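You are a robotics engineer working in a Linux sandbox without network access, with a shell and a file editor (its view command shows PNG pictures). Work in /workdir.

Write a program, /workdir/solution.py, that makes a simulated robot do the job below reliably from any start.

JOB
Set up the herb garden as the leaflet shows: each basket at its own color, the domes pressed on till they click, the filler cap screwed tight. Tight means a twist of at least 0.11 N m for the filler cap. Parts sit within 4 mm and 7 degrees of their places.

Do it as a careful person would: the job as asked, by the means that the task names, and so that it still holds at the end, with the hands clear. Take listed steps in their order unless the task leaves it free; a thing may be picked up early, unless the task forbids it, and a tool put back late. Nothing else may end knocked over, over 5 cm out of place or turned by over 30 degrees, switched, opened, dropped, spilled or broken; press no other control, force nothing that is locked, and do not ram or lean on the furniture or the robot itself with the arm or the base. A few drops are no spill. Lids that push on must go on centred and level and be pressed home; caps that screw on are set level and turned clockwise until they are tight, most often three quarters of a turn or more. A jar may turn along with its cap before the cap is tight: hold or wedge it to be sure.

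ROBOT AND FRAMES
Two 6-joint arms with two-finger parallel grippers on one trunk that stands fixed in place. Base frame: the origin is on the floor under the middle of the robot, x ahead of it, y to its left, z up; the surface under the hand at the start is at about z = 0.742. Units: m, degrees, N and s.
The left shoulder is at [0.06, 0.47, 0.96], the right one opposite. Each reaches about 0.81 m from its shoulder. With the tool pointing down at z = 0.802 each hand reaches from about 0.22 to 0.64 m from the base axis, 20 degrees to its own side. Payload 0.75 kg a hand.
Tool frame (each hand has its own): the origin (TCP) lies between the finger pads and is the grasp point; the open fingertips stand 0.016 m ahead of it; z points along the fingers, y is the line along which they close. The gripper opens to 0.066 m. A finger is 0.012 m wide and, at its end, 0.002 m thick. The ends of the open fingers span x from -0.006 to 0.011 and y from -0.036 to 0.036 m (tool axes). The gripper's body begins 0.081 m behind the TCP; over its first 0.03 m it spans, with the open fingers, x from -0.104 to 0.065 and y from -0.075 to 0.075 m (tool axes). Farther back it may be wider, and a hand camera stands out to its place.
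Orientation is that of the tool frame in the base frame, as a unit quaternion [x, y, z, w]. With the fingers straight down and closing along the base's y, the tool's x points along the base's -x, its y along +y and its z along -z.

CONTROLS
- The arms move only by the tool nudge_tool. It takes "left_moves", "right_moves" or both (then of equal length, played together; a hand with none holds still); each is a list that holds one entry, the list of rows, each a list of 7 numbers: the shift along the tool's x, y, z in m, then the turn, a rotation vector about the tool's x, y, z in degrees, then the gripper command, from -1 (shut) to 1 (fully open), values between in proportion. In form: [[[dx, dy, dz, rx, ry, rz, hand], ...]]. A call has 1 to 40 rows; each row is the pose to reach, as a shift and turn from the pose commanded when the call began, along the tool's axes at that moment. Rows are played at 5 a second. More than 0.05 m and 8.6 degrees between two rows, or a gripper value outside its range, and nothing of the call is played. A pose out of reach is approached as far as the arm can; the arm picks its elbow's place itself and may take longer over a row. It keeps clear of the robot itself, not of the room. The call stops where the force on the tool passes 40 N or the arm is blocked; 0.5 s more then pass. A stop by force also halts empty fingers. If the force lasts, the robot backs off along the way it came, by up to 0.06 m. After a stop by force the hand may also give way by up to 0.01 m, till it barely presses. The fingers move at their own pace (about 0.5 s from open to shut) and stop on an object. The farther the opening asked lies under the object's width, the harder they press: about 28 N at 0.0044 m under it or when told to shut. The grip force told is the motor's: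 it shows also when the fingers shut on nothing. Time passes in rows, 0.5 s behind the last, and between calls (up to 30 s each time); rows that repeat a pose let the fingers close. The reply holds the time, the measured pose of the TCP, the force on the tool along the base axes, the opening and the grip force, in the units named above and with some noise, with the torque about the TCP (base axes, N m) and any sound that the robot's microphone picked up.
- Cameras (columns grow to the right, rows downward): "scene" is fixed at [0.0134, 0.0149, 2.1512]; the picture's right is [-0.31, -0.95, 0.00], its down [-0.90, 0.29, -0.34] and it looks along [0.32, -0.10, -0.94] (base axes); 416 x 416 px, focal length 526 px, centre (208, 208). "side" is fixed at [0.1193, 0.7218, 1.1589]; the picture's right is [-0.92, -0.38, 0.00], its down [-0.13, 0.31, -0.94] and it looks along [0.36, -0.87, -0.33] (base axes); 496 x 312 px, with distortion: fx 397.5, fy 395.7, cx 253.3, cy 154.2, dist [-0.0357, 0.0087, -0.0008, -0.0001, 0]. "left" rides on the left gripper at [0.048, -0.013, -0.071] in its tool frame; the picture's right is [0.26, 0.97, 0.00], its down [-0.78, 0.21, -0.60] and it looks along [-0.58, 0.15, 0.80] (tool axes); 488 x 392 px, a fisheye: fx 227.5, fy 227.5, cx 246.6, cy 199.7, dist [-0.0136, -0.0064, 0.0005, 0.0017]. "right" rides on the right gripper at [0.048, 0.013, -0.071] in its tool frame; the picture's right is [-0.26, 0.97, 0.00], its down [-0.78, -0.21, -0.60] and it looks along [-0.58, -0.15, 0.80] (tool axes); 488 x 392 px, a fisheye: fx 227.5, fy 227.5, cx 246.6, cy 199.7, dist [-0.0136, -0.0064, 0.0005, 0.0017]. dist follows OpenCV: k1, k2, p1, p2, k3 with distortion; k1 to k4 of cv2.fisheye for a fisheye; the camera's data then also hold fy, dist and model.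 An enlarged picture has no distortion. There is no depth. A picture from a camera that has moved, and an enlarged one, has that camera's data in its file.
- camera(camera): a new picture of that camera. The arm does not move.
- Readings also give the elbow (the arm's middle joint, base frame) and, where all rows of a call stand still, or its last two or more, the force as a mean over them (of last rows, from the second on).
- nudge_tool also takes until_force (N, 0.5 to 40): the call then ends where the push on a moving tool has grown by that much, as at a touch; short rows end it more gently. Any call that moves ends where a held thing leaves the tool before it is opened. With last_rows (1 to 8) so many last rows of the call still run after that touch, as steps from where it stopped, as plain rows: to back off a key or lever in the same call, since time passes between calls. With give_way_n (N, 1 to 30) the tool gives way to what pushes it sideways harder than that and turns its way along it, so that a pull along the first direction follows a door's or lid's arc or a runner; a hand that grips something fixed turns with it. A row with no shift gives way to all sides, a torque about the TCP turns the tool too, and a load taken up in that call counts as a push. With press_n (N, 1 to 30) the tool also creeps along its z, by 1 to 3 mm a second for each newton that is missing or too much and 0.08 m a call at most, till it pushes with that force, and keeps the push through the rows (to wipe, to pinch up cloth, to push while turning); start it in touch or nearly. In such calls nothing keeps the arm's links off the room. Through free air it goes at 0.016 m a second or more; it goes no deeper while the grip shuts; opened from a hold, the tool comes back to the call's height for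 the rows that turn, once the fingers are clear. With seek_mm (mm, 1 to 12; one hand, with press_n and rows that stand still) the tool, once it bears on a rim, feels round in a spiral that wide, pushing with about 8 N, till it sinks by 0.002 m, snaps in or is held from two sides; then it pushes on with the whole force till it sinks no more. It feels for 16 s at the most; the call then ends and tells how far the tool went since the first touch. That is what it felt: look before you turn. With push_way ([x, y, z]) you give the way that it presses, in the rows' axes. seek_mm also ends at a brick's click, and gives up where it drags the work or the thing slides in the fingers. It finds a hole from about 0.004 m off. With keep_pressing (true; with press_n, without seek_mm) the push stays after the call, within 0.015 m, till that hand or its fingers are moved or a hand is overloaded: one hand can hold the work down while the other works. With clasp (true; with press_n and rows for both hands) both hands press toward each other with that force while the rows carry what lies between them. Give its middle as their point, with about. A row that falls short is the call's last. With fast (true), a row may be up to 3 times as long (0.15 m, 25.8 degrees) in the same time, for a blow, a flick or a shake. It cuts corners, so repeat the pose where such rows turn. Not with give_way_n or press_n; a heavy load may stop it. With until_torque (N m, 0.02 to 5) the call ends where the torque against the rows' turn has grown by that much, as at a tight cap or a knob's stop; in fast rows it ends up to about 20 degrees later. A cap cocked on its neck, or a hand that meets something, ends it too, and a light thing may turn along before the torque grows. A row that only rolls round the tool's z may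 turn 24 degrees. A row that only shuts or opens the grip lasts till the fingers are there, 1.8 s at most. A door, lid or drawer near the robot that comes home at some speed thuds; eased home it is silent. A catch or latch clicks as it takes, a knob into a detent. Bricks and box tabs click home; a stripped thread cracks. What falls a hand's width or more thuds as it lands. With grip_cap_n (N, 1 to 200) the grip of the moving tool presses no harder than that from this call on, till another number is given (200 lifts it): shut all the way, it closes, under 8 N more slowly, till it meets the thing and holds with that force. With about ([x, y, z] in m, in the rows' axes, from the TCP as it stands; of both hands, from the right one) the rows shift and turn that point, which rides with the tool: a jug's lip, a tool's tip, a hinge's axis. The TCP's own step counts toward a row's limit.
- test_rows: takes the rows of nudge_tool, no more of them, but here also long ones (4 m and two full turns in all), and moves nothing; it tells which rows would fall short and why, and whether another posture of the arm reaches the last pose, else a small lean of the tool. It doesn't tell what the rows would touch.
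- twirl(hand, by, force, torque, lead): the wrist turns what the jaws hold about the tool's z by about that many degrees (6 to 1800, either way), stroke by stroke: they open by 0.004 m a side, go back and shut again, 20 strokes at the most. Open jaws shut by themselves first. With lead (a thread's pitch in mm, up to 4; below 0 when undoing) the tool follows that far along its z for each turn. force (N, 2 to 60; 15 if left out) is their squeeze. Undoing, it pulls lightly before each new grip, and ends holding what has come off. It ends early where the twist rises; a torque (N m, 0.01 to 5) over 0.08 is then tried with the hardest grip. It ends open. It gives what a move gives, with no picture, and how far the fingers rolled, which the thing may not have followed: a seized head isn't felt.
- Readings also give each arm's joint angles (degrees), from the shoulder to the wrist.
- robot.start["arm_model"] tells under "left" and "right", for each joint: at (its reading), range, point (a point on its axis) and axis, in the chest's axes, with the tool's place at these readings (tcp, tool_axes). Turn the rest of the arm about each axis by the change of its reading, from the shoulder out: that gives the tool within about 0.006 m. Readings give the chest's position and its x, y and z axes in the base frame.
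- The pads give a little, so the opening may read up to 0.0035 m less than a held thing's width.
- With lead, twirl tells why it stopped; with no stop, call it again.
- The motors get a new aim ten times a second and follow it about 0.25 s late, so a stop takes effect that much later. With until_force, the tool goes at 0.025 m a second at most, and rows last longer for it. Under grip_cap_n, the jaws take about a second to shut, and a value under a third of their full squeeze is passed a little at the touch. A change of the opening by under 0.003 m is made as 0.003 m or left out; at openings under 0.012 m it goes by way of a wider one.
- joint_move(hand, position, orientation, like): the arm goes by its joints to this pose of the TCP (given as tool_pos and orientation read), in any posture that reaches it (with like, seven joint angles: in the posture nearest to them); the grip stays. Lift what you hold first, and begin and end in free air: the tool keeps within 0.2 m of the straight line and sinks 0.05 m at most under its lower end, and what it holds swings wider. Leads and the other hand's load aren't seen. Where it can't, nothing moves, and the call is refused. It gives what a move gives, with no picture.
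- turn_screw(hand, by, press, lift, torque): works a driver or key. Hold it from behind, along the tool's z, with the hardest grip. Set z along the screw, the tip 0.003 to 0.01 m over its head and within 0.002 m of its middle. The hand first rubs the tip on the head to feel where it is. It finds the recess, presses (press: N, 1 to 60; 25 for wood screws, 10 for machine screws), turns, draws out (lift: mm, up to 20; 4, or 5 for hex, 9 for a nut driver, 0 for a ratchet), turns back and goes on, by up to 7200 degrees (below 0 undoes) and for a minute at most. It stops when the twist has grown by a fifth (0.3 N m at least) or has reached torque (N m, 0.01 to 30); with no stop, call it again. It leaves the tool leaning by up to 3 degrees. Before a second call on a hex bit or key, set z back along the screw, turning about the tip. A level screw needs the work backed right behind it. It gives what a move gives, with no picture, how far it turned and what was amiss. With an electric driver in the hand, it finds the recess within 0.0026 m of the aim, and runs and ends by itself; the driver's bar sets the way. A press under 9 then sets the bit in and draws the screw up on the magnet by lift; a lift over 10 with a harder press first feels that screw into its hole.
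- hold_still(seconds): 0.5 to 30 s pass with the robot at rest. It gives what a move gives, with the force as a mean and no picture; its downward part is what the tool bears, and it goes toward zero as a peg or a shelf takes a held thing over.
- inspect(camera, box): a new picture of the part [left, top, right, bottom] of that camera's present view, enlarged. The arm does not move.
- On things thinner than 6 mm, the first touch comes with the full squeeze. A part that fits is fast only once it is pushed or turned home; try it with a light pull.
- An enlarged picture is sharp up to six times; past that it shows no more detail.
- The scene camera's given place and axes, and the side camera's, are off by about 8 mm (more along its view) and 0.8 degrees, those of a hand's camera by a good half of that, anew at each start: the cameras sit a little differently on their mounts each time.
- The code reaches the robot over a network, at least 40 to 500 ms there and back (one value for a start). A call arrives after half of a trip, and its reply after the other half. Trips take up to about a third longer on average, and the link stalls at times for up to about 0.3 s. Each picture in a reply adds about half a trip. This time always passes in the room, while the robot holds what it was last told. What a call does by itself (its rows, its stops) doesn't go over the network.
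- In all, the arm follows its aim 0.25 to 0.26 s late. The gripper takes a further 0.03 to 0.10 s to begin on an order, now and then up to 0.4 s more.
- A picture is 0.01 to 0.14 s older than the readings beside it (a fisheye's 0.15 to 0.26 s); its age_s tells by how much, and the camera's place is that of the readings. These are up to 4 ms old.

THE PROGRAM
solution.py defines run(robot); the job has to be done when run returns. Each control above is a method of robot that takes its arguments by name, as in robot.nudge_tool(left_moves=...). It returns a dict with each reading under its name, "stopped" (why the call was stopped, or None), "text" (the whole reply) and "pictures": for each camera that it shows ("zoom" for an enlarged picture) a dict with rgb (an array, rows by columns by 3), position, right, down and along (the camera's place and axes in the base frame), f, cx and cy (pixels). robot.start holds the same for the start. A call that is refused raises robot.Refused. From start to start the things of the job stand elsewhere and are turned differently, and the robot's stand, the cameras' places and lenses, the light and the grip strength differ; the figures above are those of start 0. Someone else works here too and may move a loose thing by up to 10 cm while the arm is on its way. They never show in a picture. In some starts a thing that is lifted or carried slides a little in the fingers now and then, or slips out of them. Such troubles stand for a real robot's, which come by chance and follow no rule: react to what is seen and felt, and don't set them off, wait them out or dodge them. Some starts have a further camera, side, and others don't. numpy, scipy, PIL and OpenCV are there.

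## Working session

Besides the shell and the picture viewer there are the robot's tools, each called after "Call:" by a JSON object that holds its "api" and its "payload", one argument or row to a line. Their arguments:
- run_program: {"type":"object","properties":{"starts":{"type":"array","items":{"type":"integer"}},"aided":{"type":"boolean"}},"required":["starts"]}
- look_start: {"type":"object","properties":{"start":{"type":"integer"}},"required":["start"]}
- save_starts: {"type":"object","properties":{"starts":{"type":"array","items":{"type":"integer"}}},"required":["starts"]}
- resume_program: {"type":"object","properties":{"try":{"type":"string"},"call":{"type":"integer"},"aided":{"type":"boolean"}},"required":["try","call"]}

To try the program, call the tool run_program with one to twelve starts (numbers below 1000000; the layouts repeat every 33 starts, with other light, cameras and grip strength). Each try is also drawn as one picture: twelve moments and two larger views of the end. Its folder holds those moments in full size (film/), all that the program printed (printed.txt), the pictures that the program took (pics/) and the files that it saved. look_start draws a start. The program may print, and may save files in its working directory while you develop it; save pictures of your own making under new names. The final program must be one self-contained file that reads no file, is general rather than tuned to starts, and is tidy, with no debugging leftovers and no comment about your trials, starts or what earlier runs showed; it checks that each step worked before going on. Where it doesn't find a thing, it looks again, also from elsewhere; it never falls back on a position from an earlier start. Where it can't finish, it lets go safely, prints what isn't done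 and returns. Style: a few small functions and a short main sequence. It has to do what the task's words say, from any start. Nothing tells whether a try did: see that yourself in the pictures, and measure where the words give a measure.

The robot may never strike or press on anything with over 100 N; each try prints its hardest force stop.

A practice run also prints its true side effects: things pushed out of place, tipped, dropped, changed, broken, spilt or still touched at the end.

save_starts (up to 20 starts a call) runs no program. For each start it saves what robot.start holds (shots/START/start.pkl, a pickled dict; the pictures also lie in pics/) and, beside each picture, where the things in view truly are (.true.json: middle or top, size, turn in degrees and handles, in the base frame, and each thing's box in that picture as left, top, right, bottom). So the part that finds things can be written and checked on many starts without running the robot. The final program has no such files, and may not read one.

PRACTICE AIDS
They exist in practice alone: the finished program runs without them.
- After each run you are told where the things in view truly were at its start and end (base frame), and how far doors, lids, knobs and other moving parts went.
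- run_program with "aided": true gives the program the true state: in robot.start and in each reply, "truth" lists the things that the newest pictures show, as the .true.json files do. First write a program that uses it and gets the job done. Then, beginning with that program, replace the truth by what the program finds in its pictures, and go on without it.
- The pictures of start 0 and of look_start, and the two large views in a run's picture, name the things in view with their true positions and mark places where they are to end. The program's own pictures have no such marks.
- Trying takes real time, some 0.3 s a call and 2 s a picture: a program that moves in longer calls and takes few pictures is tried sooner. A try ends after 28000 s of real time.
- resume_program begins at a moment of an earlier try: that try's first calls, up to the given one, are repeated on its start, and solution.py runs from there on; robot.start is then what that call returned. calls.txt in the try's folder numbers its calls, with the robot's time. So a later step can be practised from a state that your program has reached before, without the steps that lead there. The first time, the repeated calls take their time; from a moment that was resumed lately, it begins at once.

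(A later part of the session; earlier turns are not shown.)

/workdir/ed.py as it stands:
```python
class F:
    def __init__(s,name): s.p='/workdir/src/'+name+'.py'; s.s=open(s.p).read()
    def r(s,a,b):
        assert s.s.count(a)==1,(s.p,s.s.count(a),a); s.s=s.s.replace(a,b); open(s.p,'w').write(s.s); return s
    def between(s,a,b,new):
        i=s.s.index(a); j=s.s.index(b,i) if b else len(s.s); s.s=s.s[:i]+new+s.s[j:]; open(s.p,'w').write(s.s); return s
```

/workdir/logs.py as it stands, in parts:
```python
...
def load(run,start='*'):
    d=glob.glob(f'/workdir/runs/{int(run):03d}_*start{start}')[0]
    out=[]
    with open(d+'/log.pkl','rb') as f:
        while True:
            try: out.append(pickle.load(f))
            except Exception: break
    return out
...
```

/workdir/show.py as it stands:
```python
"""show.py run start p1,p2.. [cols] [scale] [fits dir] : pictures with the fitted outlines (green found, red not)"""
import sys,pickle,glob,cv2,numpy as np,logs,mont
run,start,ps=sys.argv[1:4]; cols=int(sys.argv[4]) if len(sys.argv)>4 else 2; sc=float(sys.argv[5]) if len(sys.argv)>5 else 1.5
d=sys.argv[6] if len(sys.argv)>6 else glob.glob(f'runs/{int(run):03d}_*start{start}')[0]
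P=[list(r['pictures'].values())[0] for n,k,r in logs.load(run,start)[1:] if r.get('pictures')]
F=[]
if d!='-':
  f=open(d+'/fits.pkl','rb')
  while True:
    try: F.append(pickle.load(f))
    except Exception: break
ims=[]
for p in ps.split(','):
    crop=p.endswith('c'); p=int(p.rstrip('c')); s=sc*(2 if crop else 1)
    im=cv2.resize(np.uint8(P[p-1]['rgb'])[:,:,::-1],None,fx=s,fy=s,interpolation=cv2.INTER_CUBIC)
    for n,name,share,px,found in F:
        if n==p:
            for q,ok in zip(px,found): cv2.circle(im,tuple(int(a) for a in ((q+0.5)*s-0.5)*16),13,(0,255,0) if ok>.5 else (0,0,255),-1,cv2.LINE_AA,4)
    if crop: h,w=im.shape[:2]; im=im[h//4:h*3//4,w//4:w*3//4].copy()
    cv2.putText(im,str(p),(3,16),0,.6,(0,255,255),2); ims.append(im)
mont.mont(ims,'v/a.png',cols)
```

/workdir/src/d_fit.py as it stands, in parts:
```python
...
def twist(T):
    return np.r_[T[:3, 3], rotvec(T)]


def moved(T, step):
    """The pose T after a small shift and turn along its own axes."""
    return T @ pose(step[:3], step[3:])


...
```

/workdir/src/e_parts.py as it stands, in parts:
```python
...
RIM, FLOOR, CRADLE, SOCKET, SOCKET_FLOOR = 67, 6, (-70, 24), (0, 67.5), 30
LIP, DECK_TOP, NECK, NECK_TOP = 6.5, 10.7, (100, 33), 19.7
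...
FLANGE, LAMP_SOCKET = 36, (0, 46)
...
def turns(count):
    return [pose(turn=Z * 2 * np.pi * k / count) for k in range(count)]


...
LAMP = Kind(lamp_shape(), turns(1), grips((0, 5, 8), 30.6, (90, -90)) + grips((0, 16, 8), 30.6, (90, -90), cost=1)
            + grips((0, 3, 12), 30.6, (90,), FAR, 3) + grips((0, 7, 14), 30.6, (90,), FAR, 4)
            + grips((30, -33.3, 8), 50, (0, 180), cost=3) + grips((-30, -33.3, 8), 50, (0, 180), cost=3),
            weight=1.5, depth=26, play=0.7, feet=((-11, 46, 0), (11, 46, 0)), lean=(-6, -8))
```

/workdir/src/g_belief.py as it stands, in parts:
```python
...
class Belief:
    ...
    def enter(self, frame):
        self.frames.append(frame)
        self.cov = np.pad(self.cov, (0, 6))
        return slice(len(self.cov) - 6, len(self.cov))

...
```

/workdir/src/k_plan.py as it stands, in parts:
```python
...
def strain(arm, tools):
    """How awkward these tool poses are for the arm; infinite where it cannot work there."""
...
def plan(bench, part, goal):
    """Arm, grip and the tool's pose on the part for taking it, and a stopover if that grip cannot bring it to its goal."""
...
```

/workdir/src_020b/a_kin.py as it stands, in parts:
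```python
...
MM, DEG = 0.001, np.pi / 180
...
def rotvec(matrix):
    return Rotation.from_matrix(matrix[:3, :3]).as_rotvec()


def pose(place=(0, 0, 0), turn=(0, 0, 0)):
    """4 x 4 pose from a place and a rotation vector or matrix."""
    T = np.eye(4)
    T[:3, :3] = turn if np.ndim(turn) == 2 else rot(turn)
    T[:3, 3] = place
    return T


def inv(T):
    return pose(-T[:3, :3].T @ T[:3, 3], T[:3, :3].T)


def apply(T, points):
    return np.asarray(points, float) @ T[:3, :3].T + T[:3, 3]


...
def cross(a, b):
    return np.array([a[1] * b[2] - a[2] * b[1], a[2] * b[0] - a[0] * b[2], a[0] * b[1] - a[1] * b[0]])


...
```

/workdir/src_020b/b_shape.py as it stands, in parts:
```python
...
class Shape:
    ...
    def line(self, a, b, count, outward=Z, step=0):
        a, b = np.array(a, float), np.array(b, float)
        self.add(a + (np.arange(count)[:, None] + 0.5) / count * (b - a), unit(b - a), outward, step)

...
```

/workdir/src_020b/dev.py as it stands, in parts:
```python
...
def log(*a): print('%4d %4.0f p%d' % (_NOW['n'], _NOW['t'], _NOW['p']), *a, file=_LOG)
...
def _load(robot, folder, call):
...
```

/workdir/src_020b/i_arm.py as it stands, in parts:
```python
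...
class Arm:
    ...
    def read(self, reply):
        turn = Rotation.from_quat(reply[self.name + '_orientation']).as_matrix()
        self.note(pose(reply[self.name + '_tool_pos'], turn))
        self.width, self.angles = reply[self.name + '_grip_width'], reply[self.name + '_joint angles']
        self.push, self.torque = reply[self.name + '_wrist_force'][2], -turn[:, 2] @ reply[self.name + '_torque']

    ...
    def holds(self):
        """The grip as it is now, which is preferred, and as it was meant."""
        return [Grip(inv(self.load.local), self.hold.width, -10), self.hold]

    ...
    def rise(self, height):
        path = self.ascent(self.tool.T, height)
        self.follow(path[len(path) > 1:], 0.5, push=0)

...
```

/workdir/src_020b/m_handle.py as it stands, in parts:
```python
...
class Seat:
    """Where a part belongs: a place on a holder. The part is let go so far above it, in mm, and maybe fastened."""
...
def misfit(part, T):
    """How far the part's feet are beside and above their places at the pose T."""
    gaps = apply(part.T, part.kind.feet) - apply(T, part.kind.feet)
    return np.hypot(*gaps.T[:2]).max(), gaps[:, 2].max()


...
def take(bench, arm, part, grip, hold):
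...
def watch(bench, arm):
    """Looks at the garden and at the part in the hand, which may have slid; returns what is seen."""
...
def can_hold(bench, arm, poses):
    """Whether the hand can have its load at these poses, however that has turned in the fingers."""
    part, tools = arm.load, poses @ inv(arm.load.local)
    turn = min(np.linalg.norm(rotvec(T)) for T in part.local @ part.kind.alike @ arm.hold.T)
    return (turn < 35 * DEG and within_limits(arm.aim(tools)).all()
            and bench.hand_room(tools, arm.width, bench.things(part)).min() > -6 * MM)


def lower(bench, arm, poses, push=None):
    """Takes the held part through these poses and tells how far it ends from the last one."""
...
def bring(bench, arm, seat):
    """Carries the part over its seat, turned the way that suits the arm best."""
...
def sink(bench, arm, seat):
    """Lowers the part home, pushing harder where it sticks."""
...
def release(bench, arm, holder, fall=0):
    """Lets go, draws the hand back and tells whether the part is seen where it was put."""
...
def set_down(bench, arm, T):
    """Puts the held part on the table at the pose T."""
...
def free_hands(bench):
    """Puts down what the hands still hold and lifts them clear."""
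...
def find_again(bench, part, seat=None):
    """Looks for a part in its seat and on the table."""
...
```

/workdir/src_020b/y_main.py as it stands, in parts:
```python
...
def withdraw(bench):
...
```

View /workdir/v/a.png

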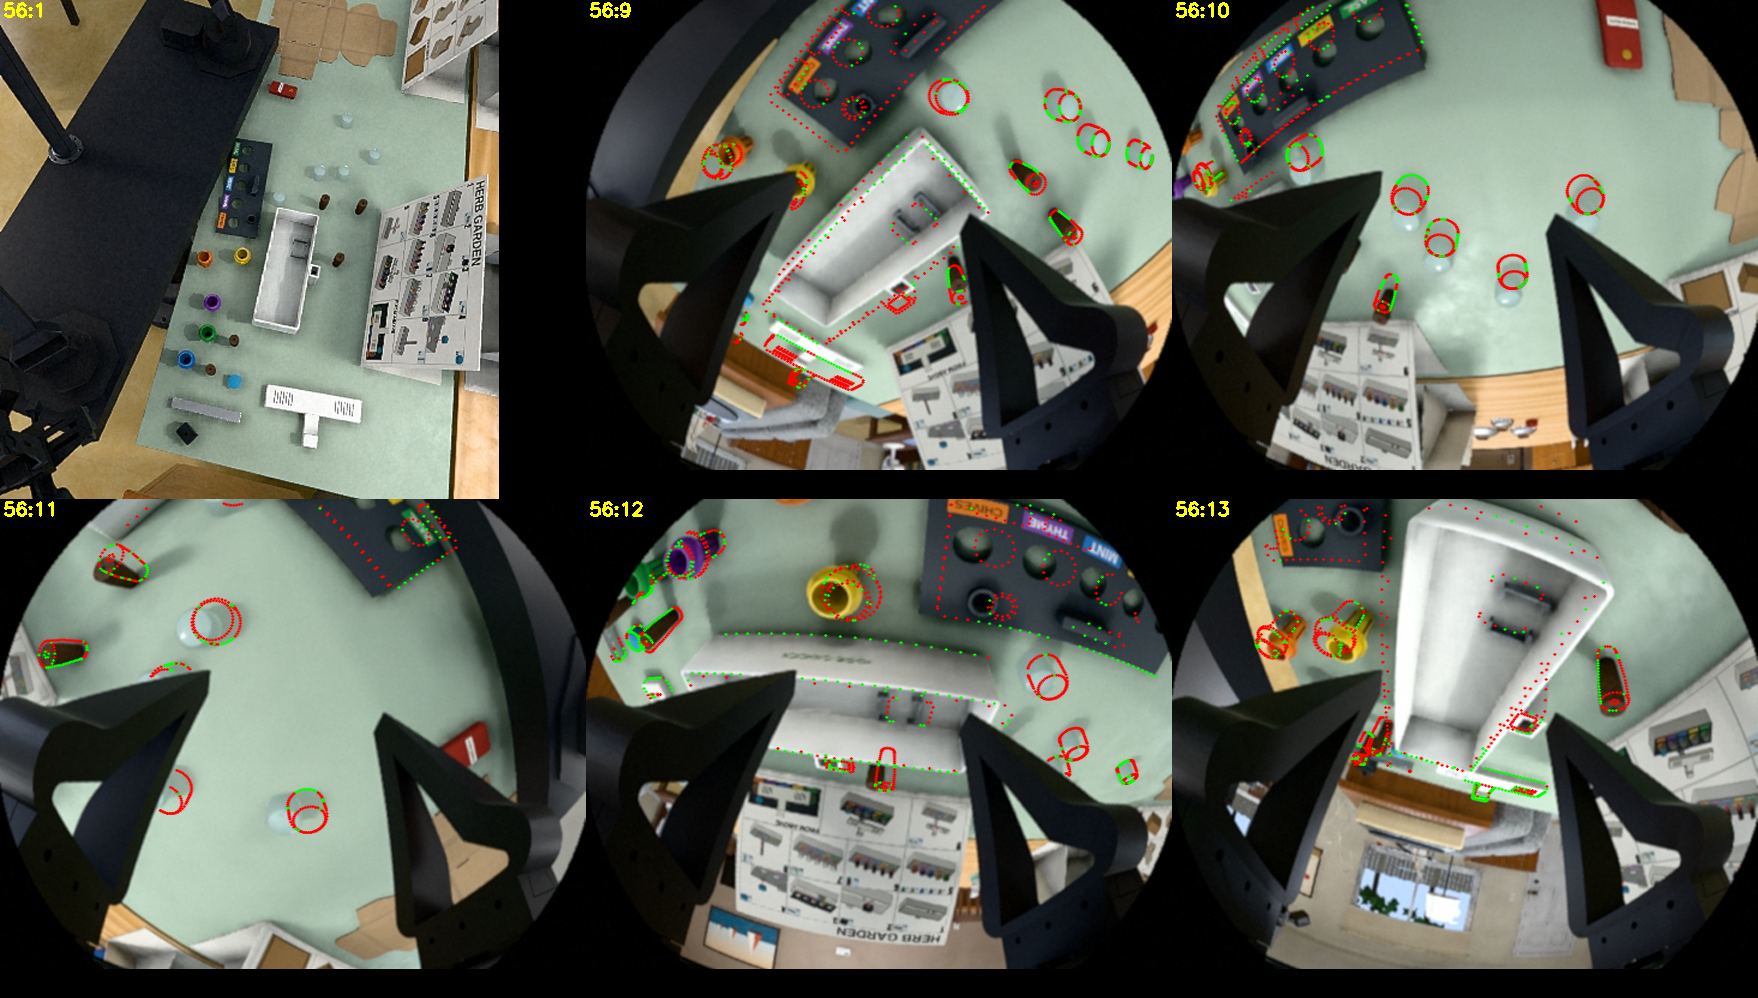

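```bash
cd /workdir && python3 shw.py 3 1.2 21:58:30,35,36,40,41,143
```

```text
(no output)
```

View /workdir/v/a.png

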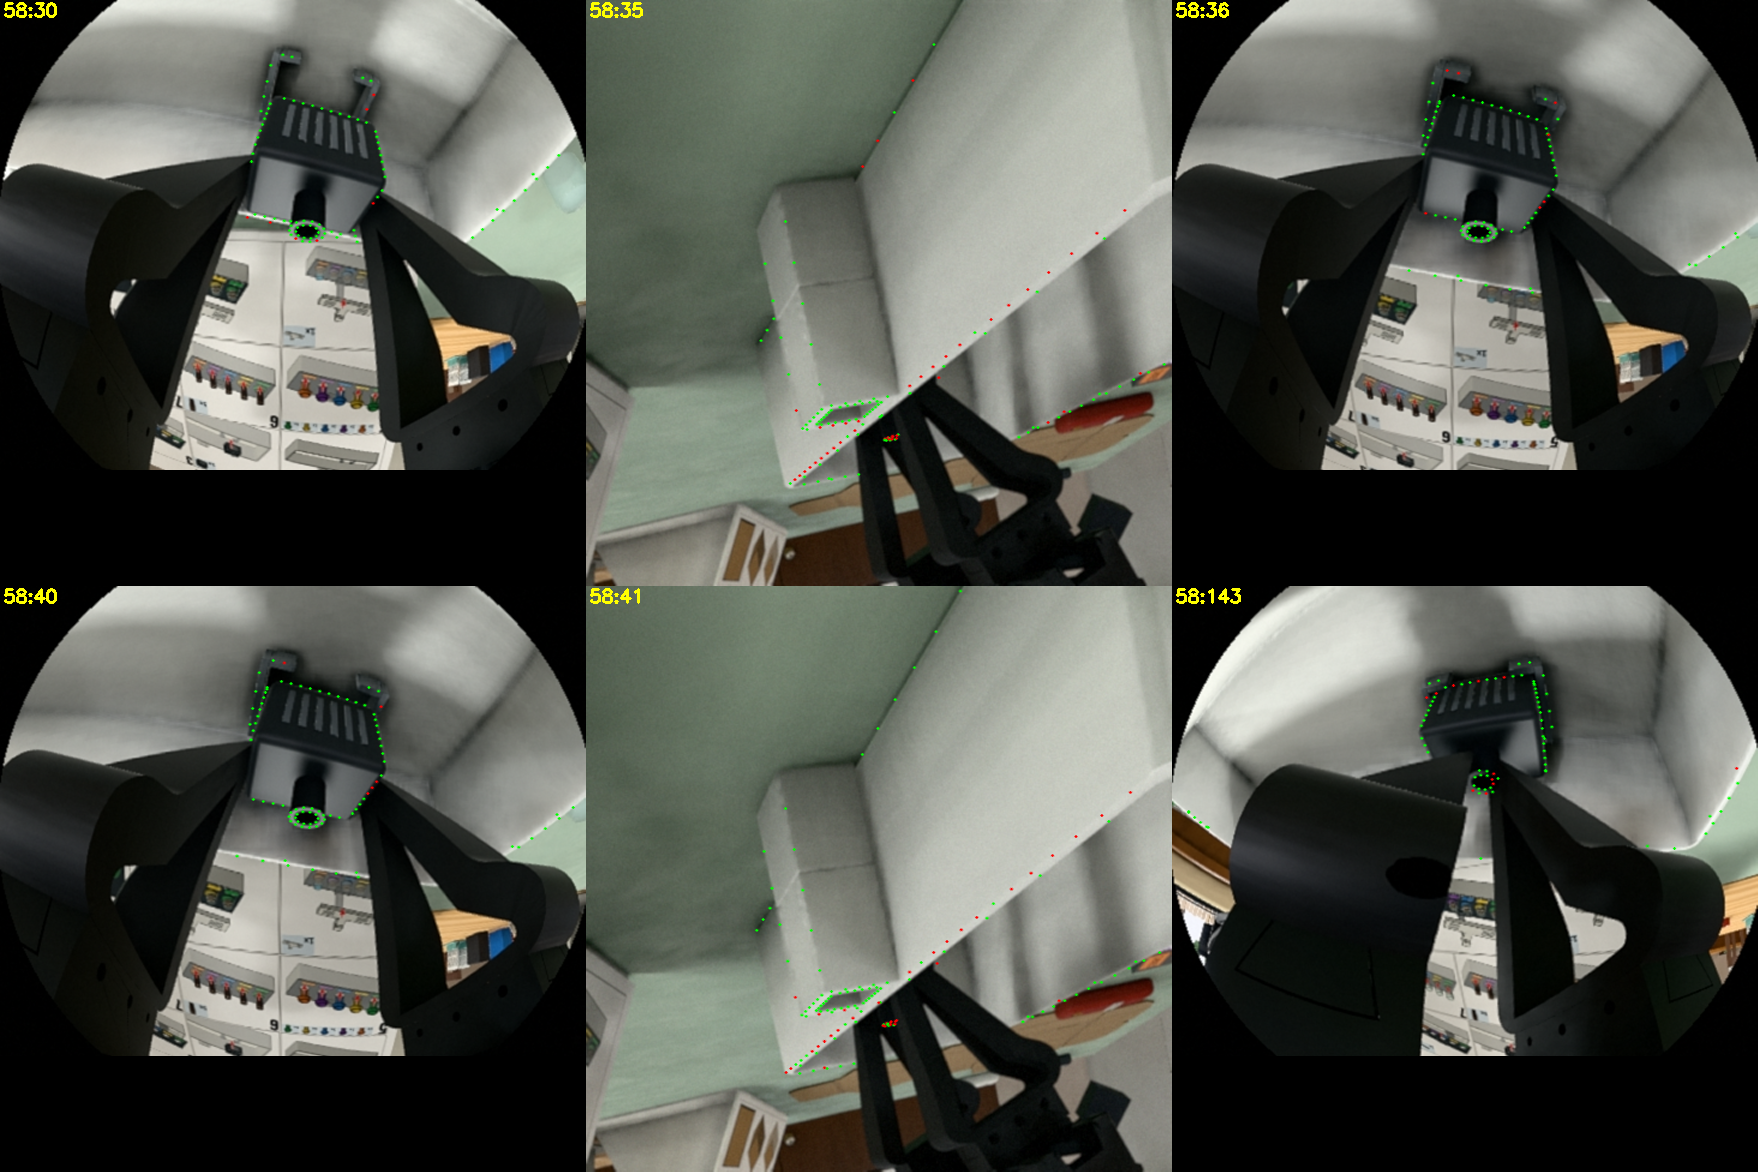

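```bash
cd /workdir && cat src/k_plan.py; cat build.sh; for s in 54 55 57 58 59 60 61; do echo -n "$s: "; grep -E "STEP (pump|post|lamp|deck|filler)" runs/021_start$s/dev.txt | awk '{printf "%s=%s ", $5,$1}'; echo; done; head -3 runs/021_start58/calls.txt
```

```text
# ---------------------------------------------------------------- choosing grips and ways

def strain(arm, tools):
    """How awkward these tool poses are for the arm; infinite where it cannot work there."""
    waist, shoulder, elbow, forearm, wrist, roll = np.moveaxis(arm.aim(tools), -1, 0) / DEG
    able = ((np.abs(waist) < 120) & (shoulder < 69.7) & (elbow > 25) & (elbow < 165) & (np.abs(forearm) < 140)
            & (wrist > 18) & (wrist < 120) & (np.abs(roll) < 163))
    cost = ((np.maximum(60 - elbow, 0) / 12) ** 2 + (np.maximum(40 - wrist, 0) / 15) ** 2
            + (np.maximum(shoulder - 63, 0) / 3) ** 2 + (forearm / 100) ** 2 + (roll / 200) ** 2)
    return np.where(able, cost, np.inf)


def hold_costs(bench, tools, rise):
    """Cost for each arm of working at these tool poses and of rising from them."""
    tilt = np.arccos(np.clip(-tools[..., 2, 2], -1, 1)) / DEG
    sight = np.arccos(np.clip(-tools[..., 2, :3] @ (-0.58, 0, 0.8), -1, 1)) / DEG
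    cost = 6 * np.tanh((tilt / 50) ** 2) + (np.maximum(sight - 65, 0) / 12) ** 2
    return np.array([cost + (strain(arm, tools) + strain(arm, raised(tools, rise))) / 2 for arm in bench.arms])


def options(bench, part, T, rise, grips=None, obstacles=()):
    """Tool poses, by grip and turn, for the part at the pose T, and their costs for each arm."""
    grips = grips or part.kind.grips
    tools = T @ part.kind.alike @ np.array([grip.T for grip in grips])[:, None]
    costs, things = hold_costs(bench, tools, rise), bench.things(part) + list(obstacles)
    for i, grip in enumerate(grips):
        able = np.isfinite(costs[:, i]).any(0)
        if able.any():
            room = bench.hand_room(tools[i, able], grip.width + SPARE, things)
            costs[:, i, able] += np.where(room > -4 * MM, 4 * np.exp(-room.clip(-4 * MM) / (3 * MM)), np.inf)
            costs[:, i] += grip.cost + part.tried.count(grip)
    return tools, costs


def cheapest(costs):
    return np.unravel_index(costs.argmin(), costs.shape)


def stopovers(bench, part):
    """Poses where the part could be put down for a new grip: on the table, the deck also on the tank's rim."""
    inside = cv2.erode(bench.top * ~bench.clutter, np.ones((21, 21)))
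    poses = [T @ part.kind.rests[0] for T in turns(1 if part.kind.round else 16)]
    places = np.array([pose((x, y, 0)) for x in np.arange(0.24, 0.62, 0.025) for y in np.arange(-0.5, 0.45, 0.025)])
    poses = (places[:, None] @ poses).reshape(-1, 4, 4)
    poses = list(bench.table.T @ poses[covers(inside, spread_out(poses, 0.8 * part.kind.shape.dots[::7])).all(1)])
    if part is bench.deck:
        poses += [bench.tank.T @ pose((x * MM, 0, RIM * MM), turn * DEG * Z)
                  for x in range(-105, 106, 15) for turn in (-30, -15, 0, 15, 30) if abs(x) > 15]
    return np.array(poses)


def overhang(part):
    """How far a part has to be drawn out from under the robot's base plate before it can be lifted."""
    return max(BASE_PLATE.corners()[:, 0].max() + 0.012 - apply(part.T, part.kind.shape.corners())[:, 0].min(), 0)


def plan(bench, part, goal):
    """Arm, grip and the tool's pose on the part for taking it, and a stopover if that grip cannot bring it to its goal."""
    tools, taking = options(bench, part, part.T, 0.03)
    taking = np.maximum(taking, hold_costs(bench, pose(overhang(part) * X) @ tools, 0.03))
    leaving = options(bench, part, goal, part.kind.depth + 0.01)[1].min(2)
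    costs, stop = taking + leaving[..., None], None
    if costs.min() > 9:
        poses = stopovers(bench, part)
        holds = part.kind.alike[::3 if part.kind.round else 1] @ np.array([grip.T for grip in part.kind.grips])[:, None]
        between = np.array([hold_costs(bench, poses[:, None] @ hold, 0.03).min(2) for hold in holds]).transpose(2, 1, 0)
        rough = (taking.min(2) + between).min((1, 2)) + (between + leaving).min((1, 2))
        free = (poses[i] for i in np.argsort(rough) if rough[i] + 5 < costs.min() and has_room(bench, part, poses[i]))
        for T in islice(free, 12 if part.kind.round else 60):
            between = options(bench, part, T, 0.03)[1].min(2)
            total = taking + between[..., None] + (between + leaving).min() + 5
            if total.min() < costs.min():
                costs, stop = total, T
    if np.isinf(costs.min()):
        part.missed.append(part.T)
        raise Trouble('no grip reaches both the part and its place')
    arm, grip, turn = cheapest(costs)
    return bench.arms[arm], part.kind.grips[grip], inv(part.T) @ tools[grip, turn], stop


def free_place(bench, arm):
    """A pose on the table at which the arm can put down what it holds."""
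    part, index = arm.load, bench.arms.index(arm)
    poses = stopovers(bench, part)
    costs = hold_costs(bench, poses[:, None] @ part.kind.alike @ arm.hold.T, 0.03)[index].min(1)
    for T in poses[np.argsort(costs)[:np.isfinite(costs).sum()]]:
        if has_room(bench, part, T) and np.isfinite(options(bench, part, T, 0.03, arm.holds())[1][index].min()):
            return T
    raise Trouble('there is no place to put it down')


def has_room(bench, part, T):
    shape, things = part.kind.shape, bench.things(part) + [(BASE_PLATE, pose(-0.05 * Z))]
    if T[2, 3] > bench.table.T[2, 3] + 0.05:
        return True
    return all(min(other.distance(apply(inv(U) @ T, shape.dots)).min(), shape.distance(apply(inv(T) @ U, other.dots)).min())
               > 0.012 for other, U in things)


def way_room(bench, arm, path):
    tools, things = np.array([arm.reached(q) for q in path]), bench.things(arm.load)
    room = bench.hand_room(tools, max(arm.width, arm.opening), things)
    if arm.load:
        room = np.minimum(room, bench.room(spread_out(tools @ arm.load.local, arm.load.kind.shape.dots), things).min(1))
    return room


def travel(bench, arm, goal):
    """Takes the tool through free air to a pose: up, across and down."""
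    start, best = arm.tool.T, (np.inf, None)
    for height, span in product((0, 0.03, 0.06, 0.1, 0.15, 0.2), (0.588, 0.5, 0.42)):
        up, down = [arm.ascent(T, max(start[2, 3], goal[2, 3]) + height - T[2, 3], span) for T in (start, goal)]
        across = np.linspace(up[-1], down[-1], int(np.abs(up[-1] - down[-1]).max() / (4 * DEG)) + 2)
        path = np.vstack([up, across, down[::-1]])
        path = path[1:][np.abs(np.diff(path, axis=0)).max(1) > 1e-6]
        if len(path) == 0:
            return
        room, places = way_room(bench, arm, np.vstack([up[0], path])), np.array([arm.reached(q) for q in path])
        ends = [gap + 0.3 * np.linalg.norm((places - T)[:, :2, 3], axis=1) - MM
                for gap, T in ((min(room[0], 0), start), (room[-1], goal))]
        lack = (np.minimum(np.min(ends, 0), 0.022) - room[1:]).max()
        best = min(best, (lack, path), key=itemgetter(0))
        if lack < 0:
            break
    if best[0] > 0.015:
        raise Trouble('there is no free way')
    arm.follow(best[1], 1)


def parked(arm):
    return np.linalg.norm((arm.tool.T - arm.home)[:3, 3]) < 0.03


def call_up(bench, arm):
    """Clears the way for this arm."""
    for other in bench.arms:
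        if other is not arm and not parked(other):
            travel(bench, other, other.home)
#!/bin/sh
cd /workdir; if [ "$1" = dev ]; then cat src/[a-y]_*.py src/dev.py $2 > solution.py; else cat src/[a-y]_*.py > solution.py; fi; python3 -m py_compile solution.py; wc -l solution.py
54: pump=37 deck=60 filler=156 deck=238 post=674 lamp=734 
55: pump=36 deck=109 filler=146 deck=226 post=661 lamp=719 
57: pump=36 deck=57 filler=128 deck=209 post=608 lamp=670 
58: pump=35 deck=277 filler=345 deck=414 post=822 lamp=872 
59: pump=36 deck=57 filler=99 deck=184 post=579 lamp=635 
60: pump=36 deck=68 filler=122 deck=193 post=572 lamp=618 
61: pump=35 deck=54 filler=86 deck=171 post=554 lamp=656 
1 1.4 s joint_move
2 2.8 s nudge_tool
3 3.6 s joint_move
```

```bash
cd /workdir && cat > x3.py <<'E'

import glob as _glob
def _which(robot):
    for d in sorted(_glob.glob('/workdir/runs/02[1-9]_start*')):
        for l in open(d + '/dev.txt'):
            w = l.split()
            if 'STEP' in l and abs(float(w[1]) - robot.start['t']) < 1.6:
                f = open(d + '/log.pkl', 'rb')
                for _ in range(int(w[0]) + 1): r = _pickle.load(f)[2]
                if np.abs(np.subtract(r.get('right_tool_pos', 9), robot.start.get('right_tool_pos', 9))).max() < 0.002: return d, int(w[0]), w[4]

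def _swoop(kind, way, lean, marks):
    foot, tilt = kind.feet.mean(0), cross(Z, way * np.r_[lean, 0] * DEG)
    return np.array([pose(foot + along * MM * way + max(kind.depth + height * MM, -MM) * Z, share * tilt) @ pose(-foot) for along, height, share in marks])

def _try(bench, arm, seat, name, way, lean, marks, apart, off):
    kind = arm.load.kind
    poses = seat.T @ pose(off * MM) @ _swoop(kind, way, lean, marks)
    if not can_hold(bench, arm, poses):
        log('SKIP', name, way); return
    cost = strain(arm, poses @ inv(arm.load.local)).max()
    for _ in range(2):
        b = lower(bench, arm, poses[:1])[0]
        if b < 1.2 * MM: break
    before, tank = arm.load.local.copy(), bench.tank.T
    if apart:
        for T in poses[1:] @ inv(arm.load.local): arm.line(T, push=0)
    else: arm.line(*poses[1:] @ inv(arm.load.local), push=0)
    watch(bench, arm)
    a = misfit(arm.load, poses[-1])[1]
    log('TRY', name, 'IN' if a < 2.7 * MM else 'no', way[:2].round(), off[:2].round(1), 'b %.1f a %.1f' % (b / MM, a / MM), 'turn %.0f' % (np.linalg.norm(rotvec(inv(before) @ arm.load.local)) / DEG), 'strain %.1f' % cost,
        'tank %.1f' % (np.linalg.norm((tank - bench.tank.T)[:3, 3]) / MM), (twist(inv(seat.T) @ arm.load.T) / _U6).round(1))
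    arm.rise(14 * MM - a); watch(bench, arm)

_M0 = ((-2, 7, 1), (-2, 1.5, 1), (1.5, -0.5, 1), (1.5, -3, 0.5), (0, -6, 0))
_M1 = ((-2.5, 8, 1), (-2.5, 1.2, 1), (3, 0, 1), (3, -3, 0.5), (0, -6, 0))
_V = dict(lamp=[('A', (-6, -8), _M0, 0), ('B', (-6, -8), _M1, 1), ('C', (-9, -12), _M1, 1)],
          post=[('A', (7, 9), _M0, 0), ('B', (7, 9), _M1, 1), ('C', (9, 12), _M1, 1)],
          pump=[('B', (4, 5), _M0, 1), ('C', (6, 8), _M1, 1)],
          deck=[('A', (.7, 2.5), _M0, 0), ('B', (.7, 2.5), _M0, 1), ('C', (1, 3), _M1, 1)])
def _run(robot):
    d, call, name = _which(robot); print(d, call, name)
    bench = _load(robot, d, call)
    part, seat = dict(pump=(bench.pump, Seat(bench.tank, (*CRADLE, FLOOR))), post=(bench.post, Seat(bench.tank, (*SOCKET, SOCKET_FLOOR + 80))), deck=(bench.deck, Seat(bench.tank, (0, 0, RIM - LIP))),
                      lamp=(bench.lamp, Seat(bench.post, (0, -LAMP_SOCKET[1], 80 - LAMP.depth / MM))))[name]
    rng = np.random.default_rng(call)
    for k in range(8):
        off = np.r_[rng.normal(0, 0.6, 2), 0]; way = apply(turns(4)[k % 4], np.array([1., 1, 0]))
        for v in _V[name]:
            try:
                while not any(a.load for a in bench.arms):
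                    part.tried = []
                    arm, grip, hold, stop = plan(bench, part, seat.T)
                    take(bench, arm, part, grip, hold)
                    if stop is not None: set_down(bench, arm, stop)
                    else: bring(bench, arm, seat)
                _try(bench, arm, seat, v[0], way, *v[1:], off)
                if min(np.linalg.norm(rotvec(T)) for T in part.local @ part.kind.alike @ arm.hold.T) > 15 * DEG: free_hands(bench)
            except Trouble as t:
                print(t); free_hands(bench); find_again(bench, part)
    enter(bench, arm, seat); sink(bench, arm, seat); print(release(bench, arm, seat.holder), seat.holds(part)); withdraw(bench)
E
python3 - <<'E'
from ed import F
f=F('d_fit')
f.r("moved(guess, step * (k > 0)), 5 * cov / tries)","moved(guess, step * (k > 0)), cov)")
E
./build.sh dev x3.py
```

```text
2076 solution.py
```

Call:
{"api": "resume_program", "payload": {
  "try": "021_start55",
  "call": 719
}}

```text
start 55: the program crashed; ended at 1210 s after 0 calls; force stops 0; side effects: none; picture: runs/022_start55/film.png
truly, at the start (base frame, m): herb garden tank middle [0.46, -0.057, 0.768], turned -84.0 degrees; garden pump middle [0.415, -0.263, 0.758], turned -52.0 degrees; herb garden deck middle [0.279, 0.194, 0.751], turned -84.0 degrees; green pod basket middle [0.281, -0.27, 0.76], turned 173.0 degrees; peat sponge middle [0.523, -0.253, 0.763], turned -88.0 degrees; yellow pod basket middle [0.258, -0.014, 0.76], turned -98.0 degrees; peat sponge middle [0.336, -0.372, 0.763], turned -83.0 degrees; blue pod basket middle [0.241, -0.359, 0.76], turned -43.0 degrees; peat sponge middle [0.569, 0.148, 0.763], turned 72.0 degrees; purple pod basket middle [0.254, -0.187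, 0.76], turned -79.0 degrees; peat sponge middle [0.349, -0.079, 0.763], turned -164.0 degrees; orange pod basket middle [0.329, -0.003, 0.76], turned -116.0 degrees; peat sponge middle [0.344, -0.126, 0.763], turned 48.0 degrees; lamp post middle [0.33, -0.465, 0.743], turned -102.0 degrees; grow lamp middle [0.59, -0.381, 0.751], turned 174.0 degrees; filler cap middle [0.412, -0.329, 0.744], turned 16.0 degrees
truly, at the end (base frame, m): herb garden tank middle [0.46, -0.056, 0.768], turned -84.0 degrees; garden pump middle [0.464, 0.015, 0.764], turned 96.0 degrees; herb garden deck middle [0.448, -0.056, 0.811], turned -84.0 degrees; green pod basket middle [0.426, 0.056, 0.795], turned 132.0 degrees; peat sponge middle [0.443, -0.113, 0.801], turned -55.0 degrees; yellow pod basket middle [0.43, -0.002, 0.795], turned -121.0 degrees; peat sponge middle [0.449, -0.171, 0.801], turned -81.0 degrees; blue pod basket middle [0.435, -0.057, 0.795], turned 84.0 degrees; peat sponge middle [0.426, 0.056, 0.801], turned 20.0 degrees; purple pod basket middle [0.442, -0.114, 0.795], turned -148.0 degrees; peat sponge middle [0.43, -0.001, 0.801], turned -156.0 degrees; orange pod basket middle [0.448, -0.171, 0.795], turned -143.0 degrees; peat sponge middle [0.436, -0.057, 0.801], turned 39.0 degrees; lamp post middle [0.515, -0.051, 0.845], turned 96.0 degrees; grow lamp middle [0.59, -0.381, 0.751], turned 174.0 degrees; filler cap middle [0.491, -0.152, 0.815], turned 37.0 degrees
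Traceback (most recent call last):
  File "solution.py", line 2014, in run
    try: _run(Recorder(robot))
         ~~~~^^^^^^^^^^^^^^^^^
  File "solution.py", line 2057, in _run
    d, call, name = _which(robot); print(d, call, name)
    ^^^^^^^^^^^^^
TypeError: cannot unpack non-iterable NoneType object
```

Call:
{"api": "resume_program", "payload": {
  "try": "021_start58",
  "call": 35
}}

```text
start 58: the program crashed; ended at 74 s after 0 calls; force stops 0; side effects: none; picture: runs/023_start58/film.png
truly, at the start (base frame, m): herb garden tank middle [0.491, -0.022, 0.773], turned -111.0 degrees; garden pump middle [0.41, -0.229, 0.763], turned 126.0 degrees; herb garden deck middle [0.291, 0.264, 0.756], turned 93.0 degrees; green pod basket middle [0.345, -0.294, 0.765], turned -82.0 degrees; peat sponge middle [0.271, -0.266, 0.768], turned 44.0 degrees; yellow pod basket middle [0.243, 0.014, 0.765], turned -86.0 degrees; peat sponge middle [0.322, -0.028, 0.768], turned -89.0 degrees; blue pod basket middle [0.259, -0.346, 0.765], turned -6.0 degrees; peat sponge middle [0.32, -0.11, 0.768], turned -95.0 degrees; purple pod basket middle [0.258, -0.154, 0.765], turned 144.0 degrees; peat sponge middle [0.297, 0.037, 0.768], turned 11.0 degrees; orange pod basket middle [0.244, -0.085, 0.765], turned -91.0 degrees; peat sponge middle [0.248, 0.075, 0.768], turned 32.0 degrees; lamp post middle [0.36, -0.438, 0.748], turned -68.0 degrees; grow lamp middle [0.535, -0.372, 0.756], turned -93.0 degrees; filler cap middle [0.424, -0.326, 0.749], turned -80.0 degrees
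truly, at the end (base frame, m): herb garden tank middle [0.491, -0.022, 0.773], turned -111.0 degrees; garden pump middle [0.41, -0.229, 0.763], turned 126.0 degrees; herb garden deck middle [0.291, 0.264, 0.756], turned 93.0 degrees; green pod basket middle [0.345, -0.294, 0.765], turned -82.0 degrees; peat sponge middle [0.271, -0.266, 0.768], turned 44.0 degrees; yellow pod basket middle [0.243, 0.014, 0.765], turned -86.0 degrees; peat sponge middle [0.322, -0.028, 0.768], turned -89.0 degrees; blue pod basket middle [0.259, -0.346, 0.765], turned -6.0 degrees; peat sponge middle [0.32, -0.11, 0.768], turned -95.0 degrees; purple pod basket middle [0.258, -0.154, 0.765], turned 144.0 degrees; peat sponge middle [0.297, 0.037, 0.768], turned 11.0 degrees; orange pod basket middle [0.244, -0.085, 0.765], turned -91.0 degrees; peat sponge middle [0.248, 0.075, 0.768], turned 32.0 degrees; lamp post middle [0.36, -0.438, 0.748], turned -68.0 degrees; grow lamp middle [0.535, -0.372, 0.756], turned -93.0 degrees; filler cap middle [0.424, -0.326, 0.749], turned -80.0 degrees
Traceback (most recent call last):
  File "solution.py", line 2014, in run
    try: _run(Recorder(robot))
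         ~~~~^^^^^^^^^^^^^^^^^
  File "solution.py", line 2057, in _run
    d, call, name = _which(robot); print(d, call, name)
    ^^^^^^^^^^^^^
TypeError: cannot unpack non-iterable NoneType object
```

```bash
cd /workdir; ls runs | tail -3; for d in $(ls -d runs/* | tail -2); do echo $d; grep -E "TRY|SKIP|TROUBLE" $d/dev.txt | cut -c16-140 | sed 's/  */ /g'; done
```

```text
021_start61
022_start55
023_start58
runs/022_start55
runs/023_start58
```

```bash
cd /workdir && python3 - <<'E'
import pickle
for d,o,c in (('022_start55','021_start55',719),('023_start58','021_start58',35)):
    s=pickle.load(open(f'runs/{d}/log.pkl','rb'))[2]; print(list(s)[:8], s['t'], s.get('right_tool_pos'))
    f=open(f'runs/{o}/log.pkl','rb')
    for _ in range(c+1): r=pickle.load(f)[2]
    print(list(r)[:8], r.get('t'), open(f'runs/{o}/calls.txt').readlines()[c-1])
E
```

```text
['stopped', 'text', 't', 'left_tool_pos', 'left_orientation', 'left_wrist_force', 'left_torque', 'left_grip_width'] 1209.7 [0.5066, -0.049, 0.911]
['stopped', 'text', 'taken', 'pictures'] None 719 1209.7 s camera

['stopped', 'text', 't', 'left_tool_pos', 'left_orientation', 'left_wrist_force', 'left_torque', 'left_grip_width'] 73.7 [0.4601, -0.126, 0.8867]
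['stopped', 'text', 'taken', 'pictures'] None 35 73.7 s camera
```

```bash
cd /workdir && python3 - <<'E'
s=open('x3.py').read()
a=s.index("            if 'STEP' in l and"); b=s.index("def _swoop")
s=s[:a]+"            if 'STEP' in l and abs(float(open(d + '/calls.txt').readlines()[int(w[0]) - 1].split()[1]) - robot.start['t']) < 0.06: return d, int(w[0]), w[4]\n\n"+s[b:]
s=s.replace("02[1-9]_start*","021_start5[4589]")
open('x3.py','w').write(s)
E
for s in 54 55 58 59; do sed -n '35,37p' runs/021_start$s/calls.txt | tr '\n' ' '; echo; done; ./build.sh dev x3.py
```

```text
35 72.1 s camera 36 77.2 s nudge_tool 37 77.4 s camera 
35 75.1 s nudge_tool 36 75.3 s camera 37 94.5 s nudge_tool 
35 73.7 s camera 36 87.5 s nudge_tool 37 87.6 s camera 
35 78.5 s nudge_tool 36 78.6 s camera 37 89.7 s nudge_tool 
2073 solution.py
```

Call:
{"api": "resume_program", "payload": {
  "try": "021_start55",
  "call": 719
}}

```text
start 55: the program ran to its end; ended at 1655 s after 317 calls; force stops 0; side effects: none; picture: runs/024_start55/film.png
truly, at the start (base frame, m): herb garden tank middle [0.46, -0.057, 0.768], turned -84.0 degrees; garden pump middle [0.415, -0.263, 0.758], turned -52.0 degrees; herb garden deck middle [0.279, 0.194, 0.751], turned -84.0 degrees; green pod basket middle [0.281, -0.27, 0.76], turned 173.0 degrees; peat sponge middle [0.523, -0.253, 0.763], turned -88.0 degrees; yellow pod basket middle [0.258, -0.014, 0.76], turned -98.0 degrees; peat sponge middle [0.336, -0.372, 0.763], turned -83.0 degrees; blue pod basket middle [0.241, -0.359, 0.76], turned -43.0 degrees; peat sponge middle [0.569, 0.148, 0.763], turned 72.0 degrees; purple pod basket middle [0.254, -0.187, 0.76], turned -79.0 degrees; peat sponge middle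 [0.349, -0.079, 0.763], turned -164.0 degrees; orange pod basket middle [0.329, -0.003, 0.76], turned -116.0 degrees; peat sponge middle [0.344, -0.126, 0.763], turned 48.0 degrees; lamp post middle [0.33, -0.465, 0.743], turned -102.0 degrees; grow lamp middle [0.59, -0.381, 0.751], turned 174.0 degrees; filler cap middle [0.412, -0.329, 0.744], turned 16.0 degrees
truly, at the end (base frame, m): herb garden tank middle [0.46, -0.057, 0.768], turned -84.0 degrees; herb garden deck middle [0.449, -0.057, 0.811], turned -84.0 degrees; green pod basket middle [0.427, 0.056, 0.795], turned 132.0 degrees; peat sponge middle [0.443, -0.113, 0.801], turned -55.0 degrees; yellow pod basket middle [0.431, -0.002, 0.795], turned -122.0 degrees; peat sponge middle [0.449, -0.171, 0.801], turned -81.0 degrees; blue pod basket middle [0.436, -0.057, 0.795], turned 84.0 degrees; peat sponge middle [0.426, 0.055, 0.801], turned 20.0 degrees; purple pod basket middle [0.442, -0.114, 0.795], turned -149.0 degrees; peat sponge middle [0.43, -0.001, 0.801], turned -156.0 degrees; orange pod basket middle [0.448, -0.171, 0.795], turned -144.0 degrees; peat sponge middle [0.437, -0.057, 0.801], turned 39.0 degrees; lamp post middle [0.514, -0.052, 0.845], turned 96.0 degrees; grow lamp middle [0.466, -0.057, 0.913], turned -84.0 degrees; filler cap middle [0.491, -0.153, 0.815], turned 37.0 degrees; pod dome middle [0.427, 0.056, 0.826], turned -5.0 degrees
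/workdir/runs/021_start55 719 lamp
it is out of reach
True True
```

Call:
{"api": "resume_program", "payload": {
  "try": "021_start58",
  "call": 35
}}

```text
start 58: the program crashed; ended at 392 s after 303 calls; force stops 0; side effects: hg pump is still touched; picture: runs/025_start58/film.png
truly, at the start (base frame, m): herb garden tank middle [0.491, -0.022, 0.773], turned -111.0 degrees; garden pump middle [0.41, -0.229, 0.763], turned 126.0 degrees; herb garden deck middle [0.291, 0.264, 0.756], turned 93.0 degrees; green pod basket middle [0.345, -0.294, 0.765], turned -82.0 degrees; peat sponge middle [0.271, -0.266, 0.768], turned 44.0 degrees; yellow pod basket middle [0.243, 0.014, 0.765], turned -86.0 degrees; peat sponge middle [0.322, -0.028, 0.768], turned -89.0 degrees; blue pod basket middle [0.259, -0.346, 0.765], turned -6.0 degrees; peat sponge middle [0.32, -0.11, 0.768], turned -95.0 degrees; purple pod basket middle [0.258, -0.154, 0.765], turned 144.0 degrees; peat sponge middle [0.297, 0.037, 0.768], turned 11.0 degrees; orange pod basket middle [0.244, -0.085, 0.765], turned -91.0 degrees; peat sponge middle [0.248, 0.075, 0.768], turned 32.0 degrees; lamp post middle [0.36, -0.438, 0.748], turned -68.0 degrees; grow lamp middle [0.535, -0.372, 0.756], turned -93.0 degrees; filler cap middle [0.424, -0.326, 0.749], turned -80.0 degrees
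truly, at the end (base frame, m): herb garden tank middle [0.49, -0.021, 0.773], turned -111.0 degrees; garden pump middle [0.531, 0.037, 0.787], turned 71.0 degrees; herb garden deck middle [0.291, 0.264, 0.756], turned 93.0 degrees; green pod basket middle [0.345, -0.294, 0.765], turned -82.0 degrees; peat sponge middle [0.271, -0.266, 0.768], turned 44.0 degrees; yellow pod basket middle [0.243, 0.014, 0.765], turned -86.0 degrees; peat sponge middle [0.322, -0.028, 0.768], turned -89.0 degrees; blue pod basket middle [0.259, -0.346, 0.765], turned -6.0 degrees; peat sponge middle [0.32, -0.11, 0.768], turned -95.0 degrees; purple pod basket middle [0.258, -0.154, 0.765], turned 144.0 degrees; peat sponge middle [0.297, 0.037, 0.768], turned 11.0 degrees; orange pod basket middle [0.244, -0.085, 0.765], turned -91.0 degrees; peat sponge middle [0.248, 0.075, 0.768], turned 32.0 degrees; lamp post middle [0.36, -0.438, 0.748], turned -68.0 degrees; grow lamp middle [0.535, -0.372, 0.756], turned -93.0 degrees; filler cap middle [0.424, -0.326, 0.749], turned -80.0 degrees
/workdir/runs/021_start58 35 pump
Traceback (most recent call last):
  File "solution.py", line 2014, in run
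    try: _run(Recorder(robot))
         ~~~~^^^^^^^^^^^^^^^^^
  File "solution.py", line 2073, in _run
    enter(bench, arm, seat); sink(bench, arm, seat); print(release(bench, arm, seat.holder), seat.holds(part)); withdraw(bench)
    ~~~~~^^^^^^^^^^^^^^^^^^
  File "solution.py", line 1681, in enter
    raise Trouble('it does not go in')
<run_path>.Trouble: it does not go in
```

```bash
cd /workdir; for d in $(ls -d runs/* | tail -2); do echo $d; grep -E "TRY|SKIP|TROUBLE" $d/dev.txt | cut -c14-140 | sed 's/  */ /g'; done
```

```text
runs/024_start55
 TRY A no [1. 1.] [1.4 0.4] b 0.7 a 7.0 turn 0 strain 2.2 tank 0.1 [ 0.6 2.4 25.6 1.2 0.6 0.9]
 TRY B IN [1. 1.] [1.4 0.4] b 0.3 a 0.8 turn 1 strain 2.5 tank 0.3 [ 0.4 -0.2 20.3 0.3 -0.1 1. ]
 TRY C IN [1. 1.] [1.4 0.4] b 0.4 a 1.1 turn 0 strain 2.6 tank 0.2 [-0.6 0.1 20.9 0.2 -0.5 0.5]
 TRY A IN [-1. 1.] [ 0.4 -0.2] b 0.8 a 0.6 turn 0 strain 2.8 tank 0.1 [-5.3 0.3 20.9 -0.7 -5.6 -0.2]
 TRY B no [-1. 1.] [ 0.4 -0.2] b 1.1 a 5.2 turn 0 strain 0.7 tank 0.0 [-5.2 0.7 24. -0.4 -4.7 1.1]
 TRY C no [-1. 1.] [ 0.4 -0.2] b 1.1 a 4.0 turn 0 strain 0.5 tank 0.7 [11.8 -1.1 21.4 2.4 13.7 -0.1]
 TRY A IN [-1. -1.] [-0.3 -1.3] b 1.8 a 0.4 turn 0 strain 7.5 tank 0.0 [-3.7 -0.1 22. -0.9 -1.1 0.1]
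 TRY B IN [-1. -1.] [-0.3 -1.3] b 1.1 a -0.6 turn 1 strain 7.3 tank 0.3 [ 0. -1.2 19.2 0. -0.2 0.4]
 TROUBLE it is out of reach
 SKIP A [ 1. -1. 0.]
 SKIP B [ 1. -1. 0.]
 SKIP C [ 1. -1. 0.]
 TRY A IN [1. 1.] [-0.1 -0.4] b 1.4 a -0.6 turn 0 strain 2.3 tank 0.3 [-1.4 -0. 19.3 0.1 -0. 0.7]
0 TRY B IN [1. 1.] [-0.1 -0.4] b 0.7 a 0.9 turn 1 strain 2.2 tank 0.3 [-1.5 0.4 20.8 0. -0.8 1.3]
8 TRY C no [1. 1.] [-0.1 -0.4] b 0.4 a 6.9 turn 0 strain 2.3 tank 0.4 [-0.5 3. 26.3 0.8 0.5 -0.3]
6 TRY A IN [-1. 1.] [ 0.6 -0.5] b 0.9 a 1.4 turn 0 strain 2.1 tank 0.2 [-0.8 -0.7 21. 0.3 0.6 -0.1]
2 TRY B IN [-1. 1.] [ 0.6 -0.5] b 0.3 a 0.8 turn 1 strain 2.2 tank 0.1 [-6. 0.5 21.4 -1.3 -5.9 0.8]
0 TRY C no [-1. 1.] [ 0.6 -0.5] b 0.5 a 6.2 turn 1 strain 0.6 tank 0.4 [-3.8 0.6 24.9 0.7 0.3 1.1]
8 TRY A no [-1. -1.] [-0.2 -0.8] b 1.8 a 5.7 turn 1 strain 1.6 tank 0.2 [ 0.2 0.3 26.7 -0.1 1. -0.6]
4 TRY B IN [-1. -1.] [-0.2 -0.8] b 0.6 a 0.5 turn 1 strain 6.0 tank 0.5 [-2.2 -0.4 20.8 0.1 0.5 0.3]
2 TRY C IN [-1. -1.] [-0.2 -0.8] b 1.6 a -0.4 turn 1 strain inf tank 0.1 [-0.1 -0.6 19.4 0.2 -0.6 -0.5]
4 SKIP A [ 1. -1. 0.]
4 SKIP B [ 1. -1. 0.]
4 SKIP C [ 1. -1. 0.]
runs/025_start58
 TRY B no [1. 1.] [-0.7 0.5] b 0.5 a 8.1 turn 0 strain 12.4 tank 0.3 [ 1.4 4.5 9.7 1.3 -1. -0. ]
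 SKIP C [1. 1. 0.]
 TRY B IN [-1. 1.] [0.7 0.4] b 1.4 a 1.3 turn 0 strain 2.1 tank 0.5 [-0.8 1.3 3.1 0.6 0.2 -0.5]
 TRY C IN [-1. 1.] [0.7 0.4] b 0.9 a -1.2 turn 0 strain 4.9 tank 0.3 [ 0.8 0.8 0.7 -0.1 -0. 0.1]
 TRY B IN [-1. -1.] [0.9 0. ] b 1.4 a 1.9 turn 1 strain 0.6 tank 0.1 [ 1.1 1.3 3.8 0.4 0.1 -0.8]
 TRY C IN [-1. -1.] [0.9 0. ] b 0.2 a 1.2 turn 1 strain 0.6 tank 0.1 [ 0.1 0.5 3. 0.8 -0.3 0.5]
 TRY B no [ 1. -1.] [-0.9 -0. ] b 0.8 a 3.4 turn 3 strain 0.5 tank 0.3 [ 2. -2.7 5.7 0.9 1.2 -2.1]
 TRY C no [ 1. -1.] [-0.9 -0. ] b 0.5 a 8.4 turn 0 strain 0.6 tank 0.2 [ 1.4 3.2 10.3 1. 0.1 -0.1]
 TRY B no [1. 1.] [0.3 0.2] b 0.8 a 8.1 turn 0 strain 8.5 tank 0.2 [ 2.2 3.6 9.9 0.3 -0.2 -0.1]
 SKIP C [1. 1. 0.]
 TRY B no [-1. 1.] [-0.4 -1.2] b 0.5 a 8.1 turn 0 strain 1.6 tank 0.7 [-1.5 2.7 10.1 0.6 -0. -0.3]
 TRY C IN [-1. 1.] [-0.4 -1.2] b 0.3 a 0.9 turn 1 strain 3.8 tank 0.1 [ 3.1 -2.3 2.6 0.5 -0.3 -0.4]
 TRY B IN [-1. -1.] [ 1.3 -0. ] b 0.8 a -0.3 turn 0 strain 0.6 tank 0.1 [ 3.9 -1.1 1.6 0. -0.3 -0.6]
 TRY C IN [-1. -1.] [ 1.3 -0. ] b 0.6 a -0.9 turn 0 strain 0.7 tank 0.4 [ 4.2 -1.6 0.9 -0.2 -0.3 -0.4]
 TRY B no [ 1. -1.] [ 0.3 -0.4] b 0.5 a 8.0 turn 0 strain 0.6 tank 0.1 [ 2.8 2.3 9.9 0.8 -0. -0.6]
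 TRY C IN [ 1. -1.] [ 0.3 -0.4] b 0.2 a 0.9 turn 0 strain 0.5 tank 0.2 [ 4. -1.7 2.7 0.3 -0.2 0.2]
8 TROUBLE it does not go in
```

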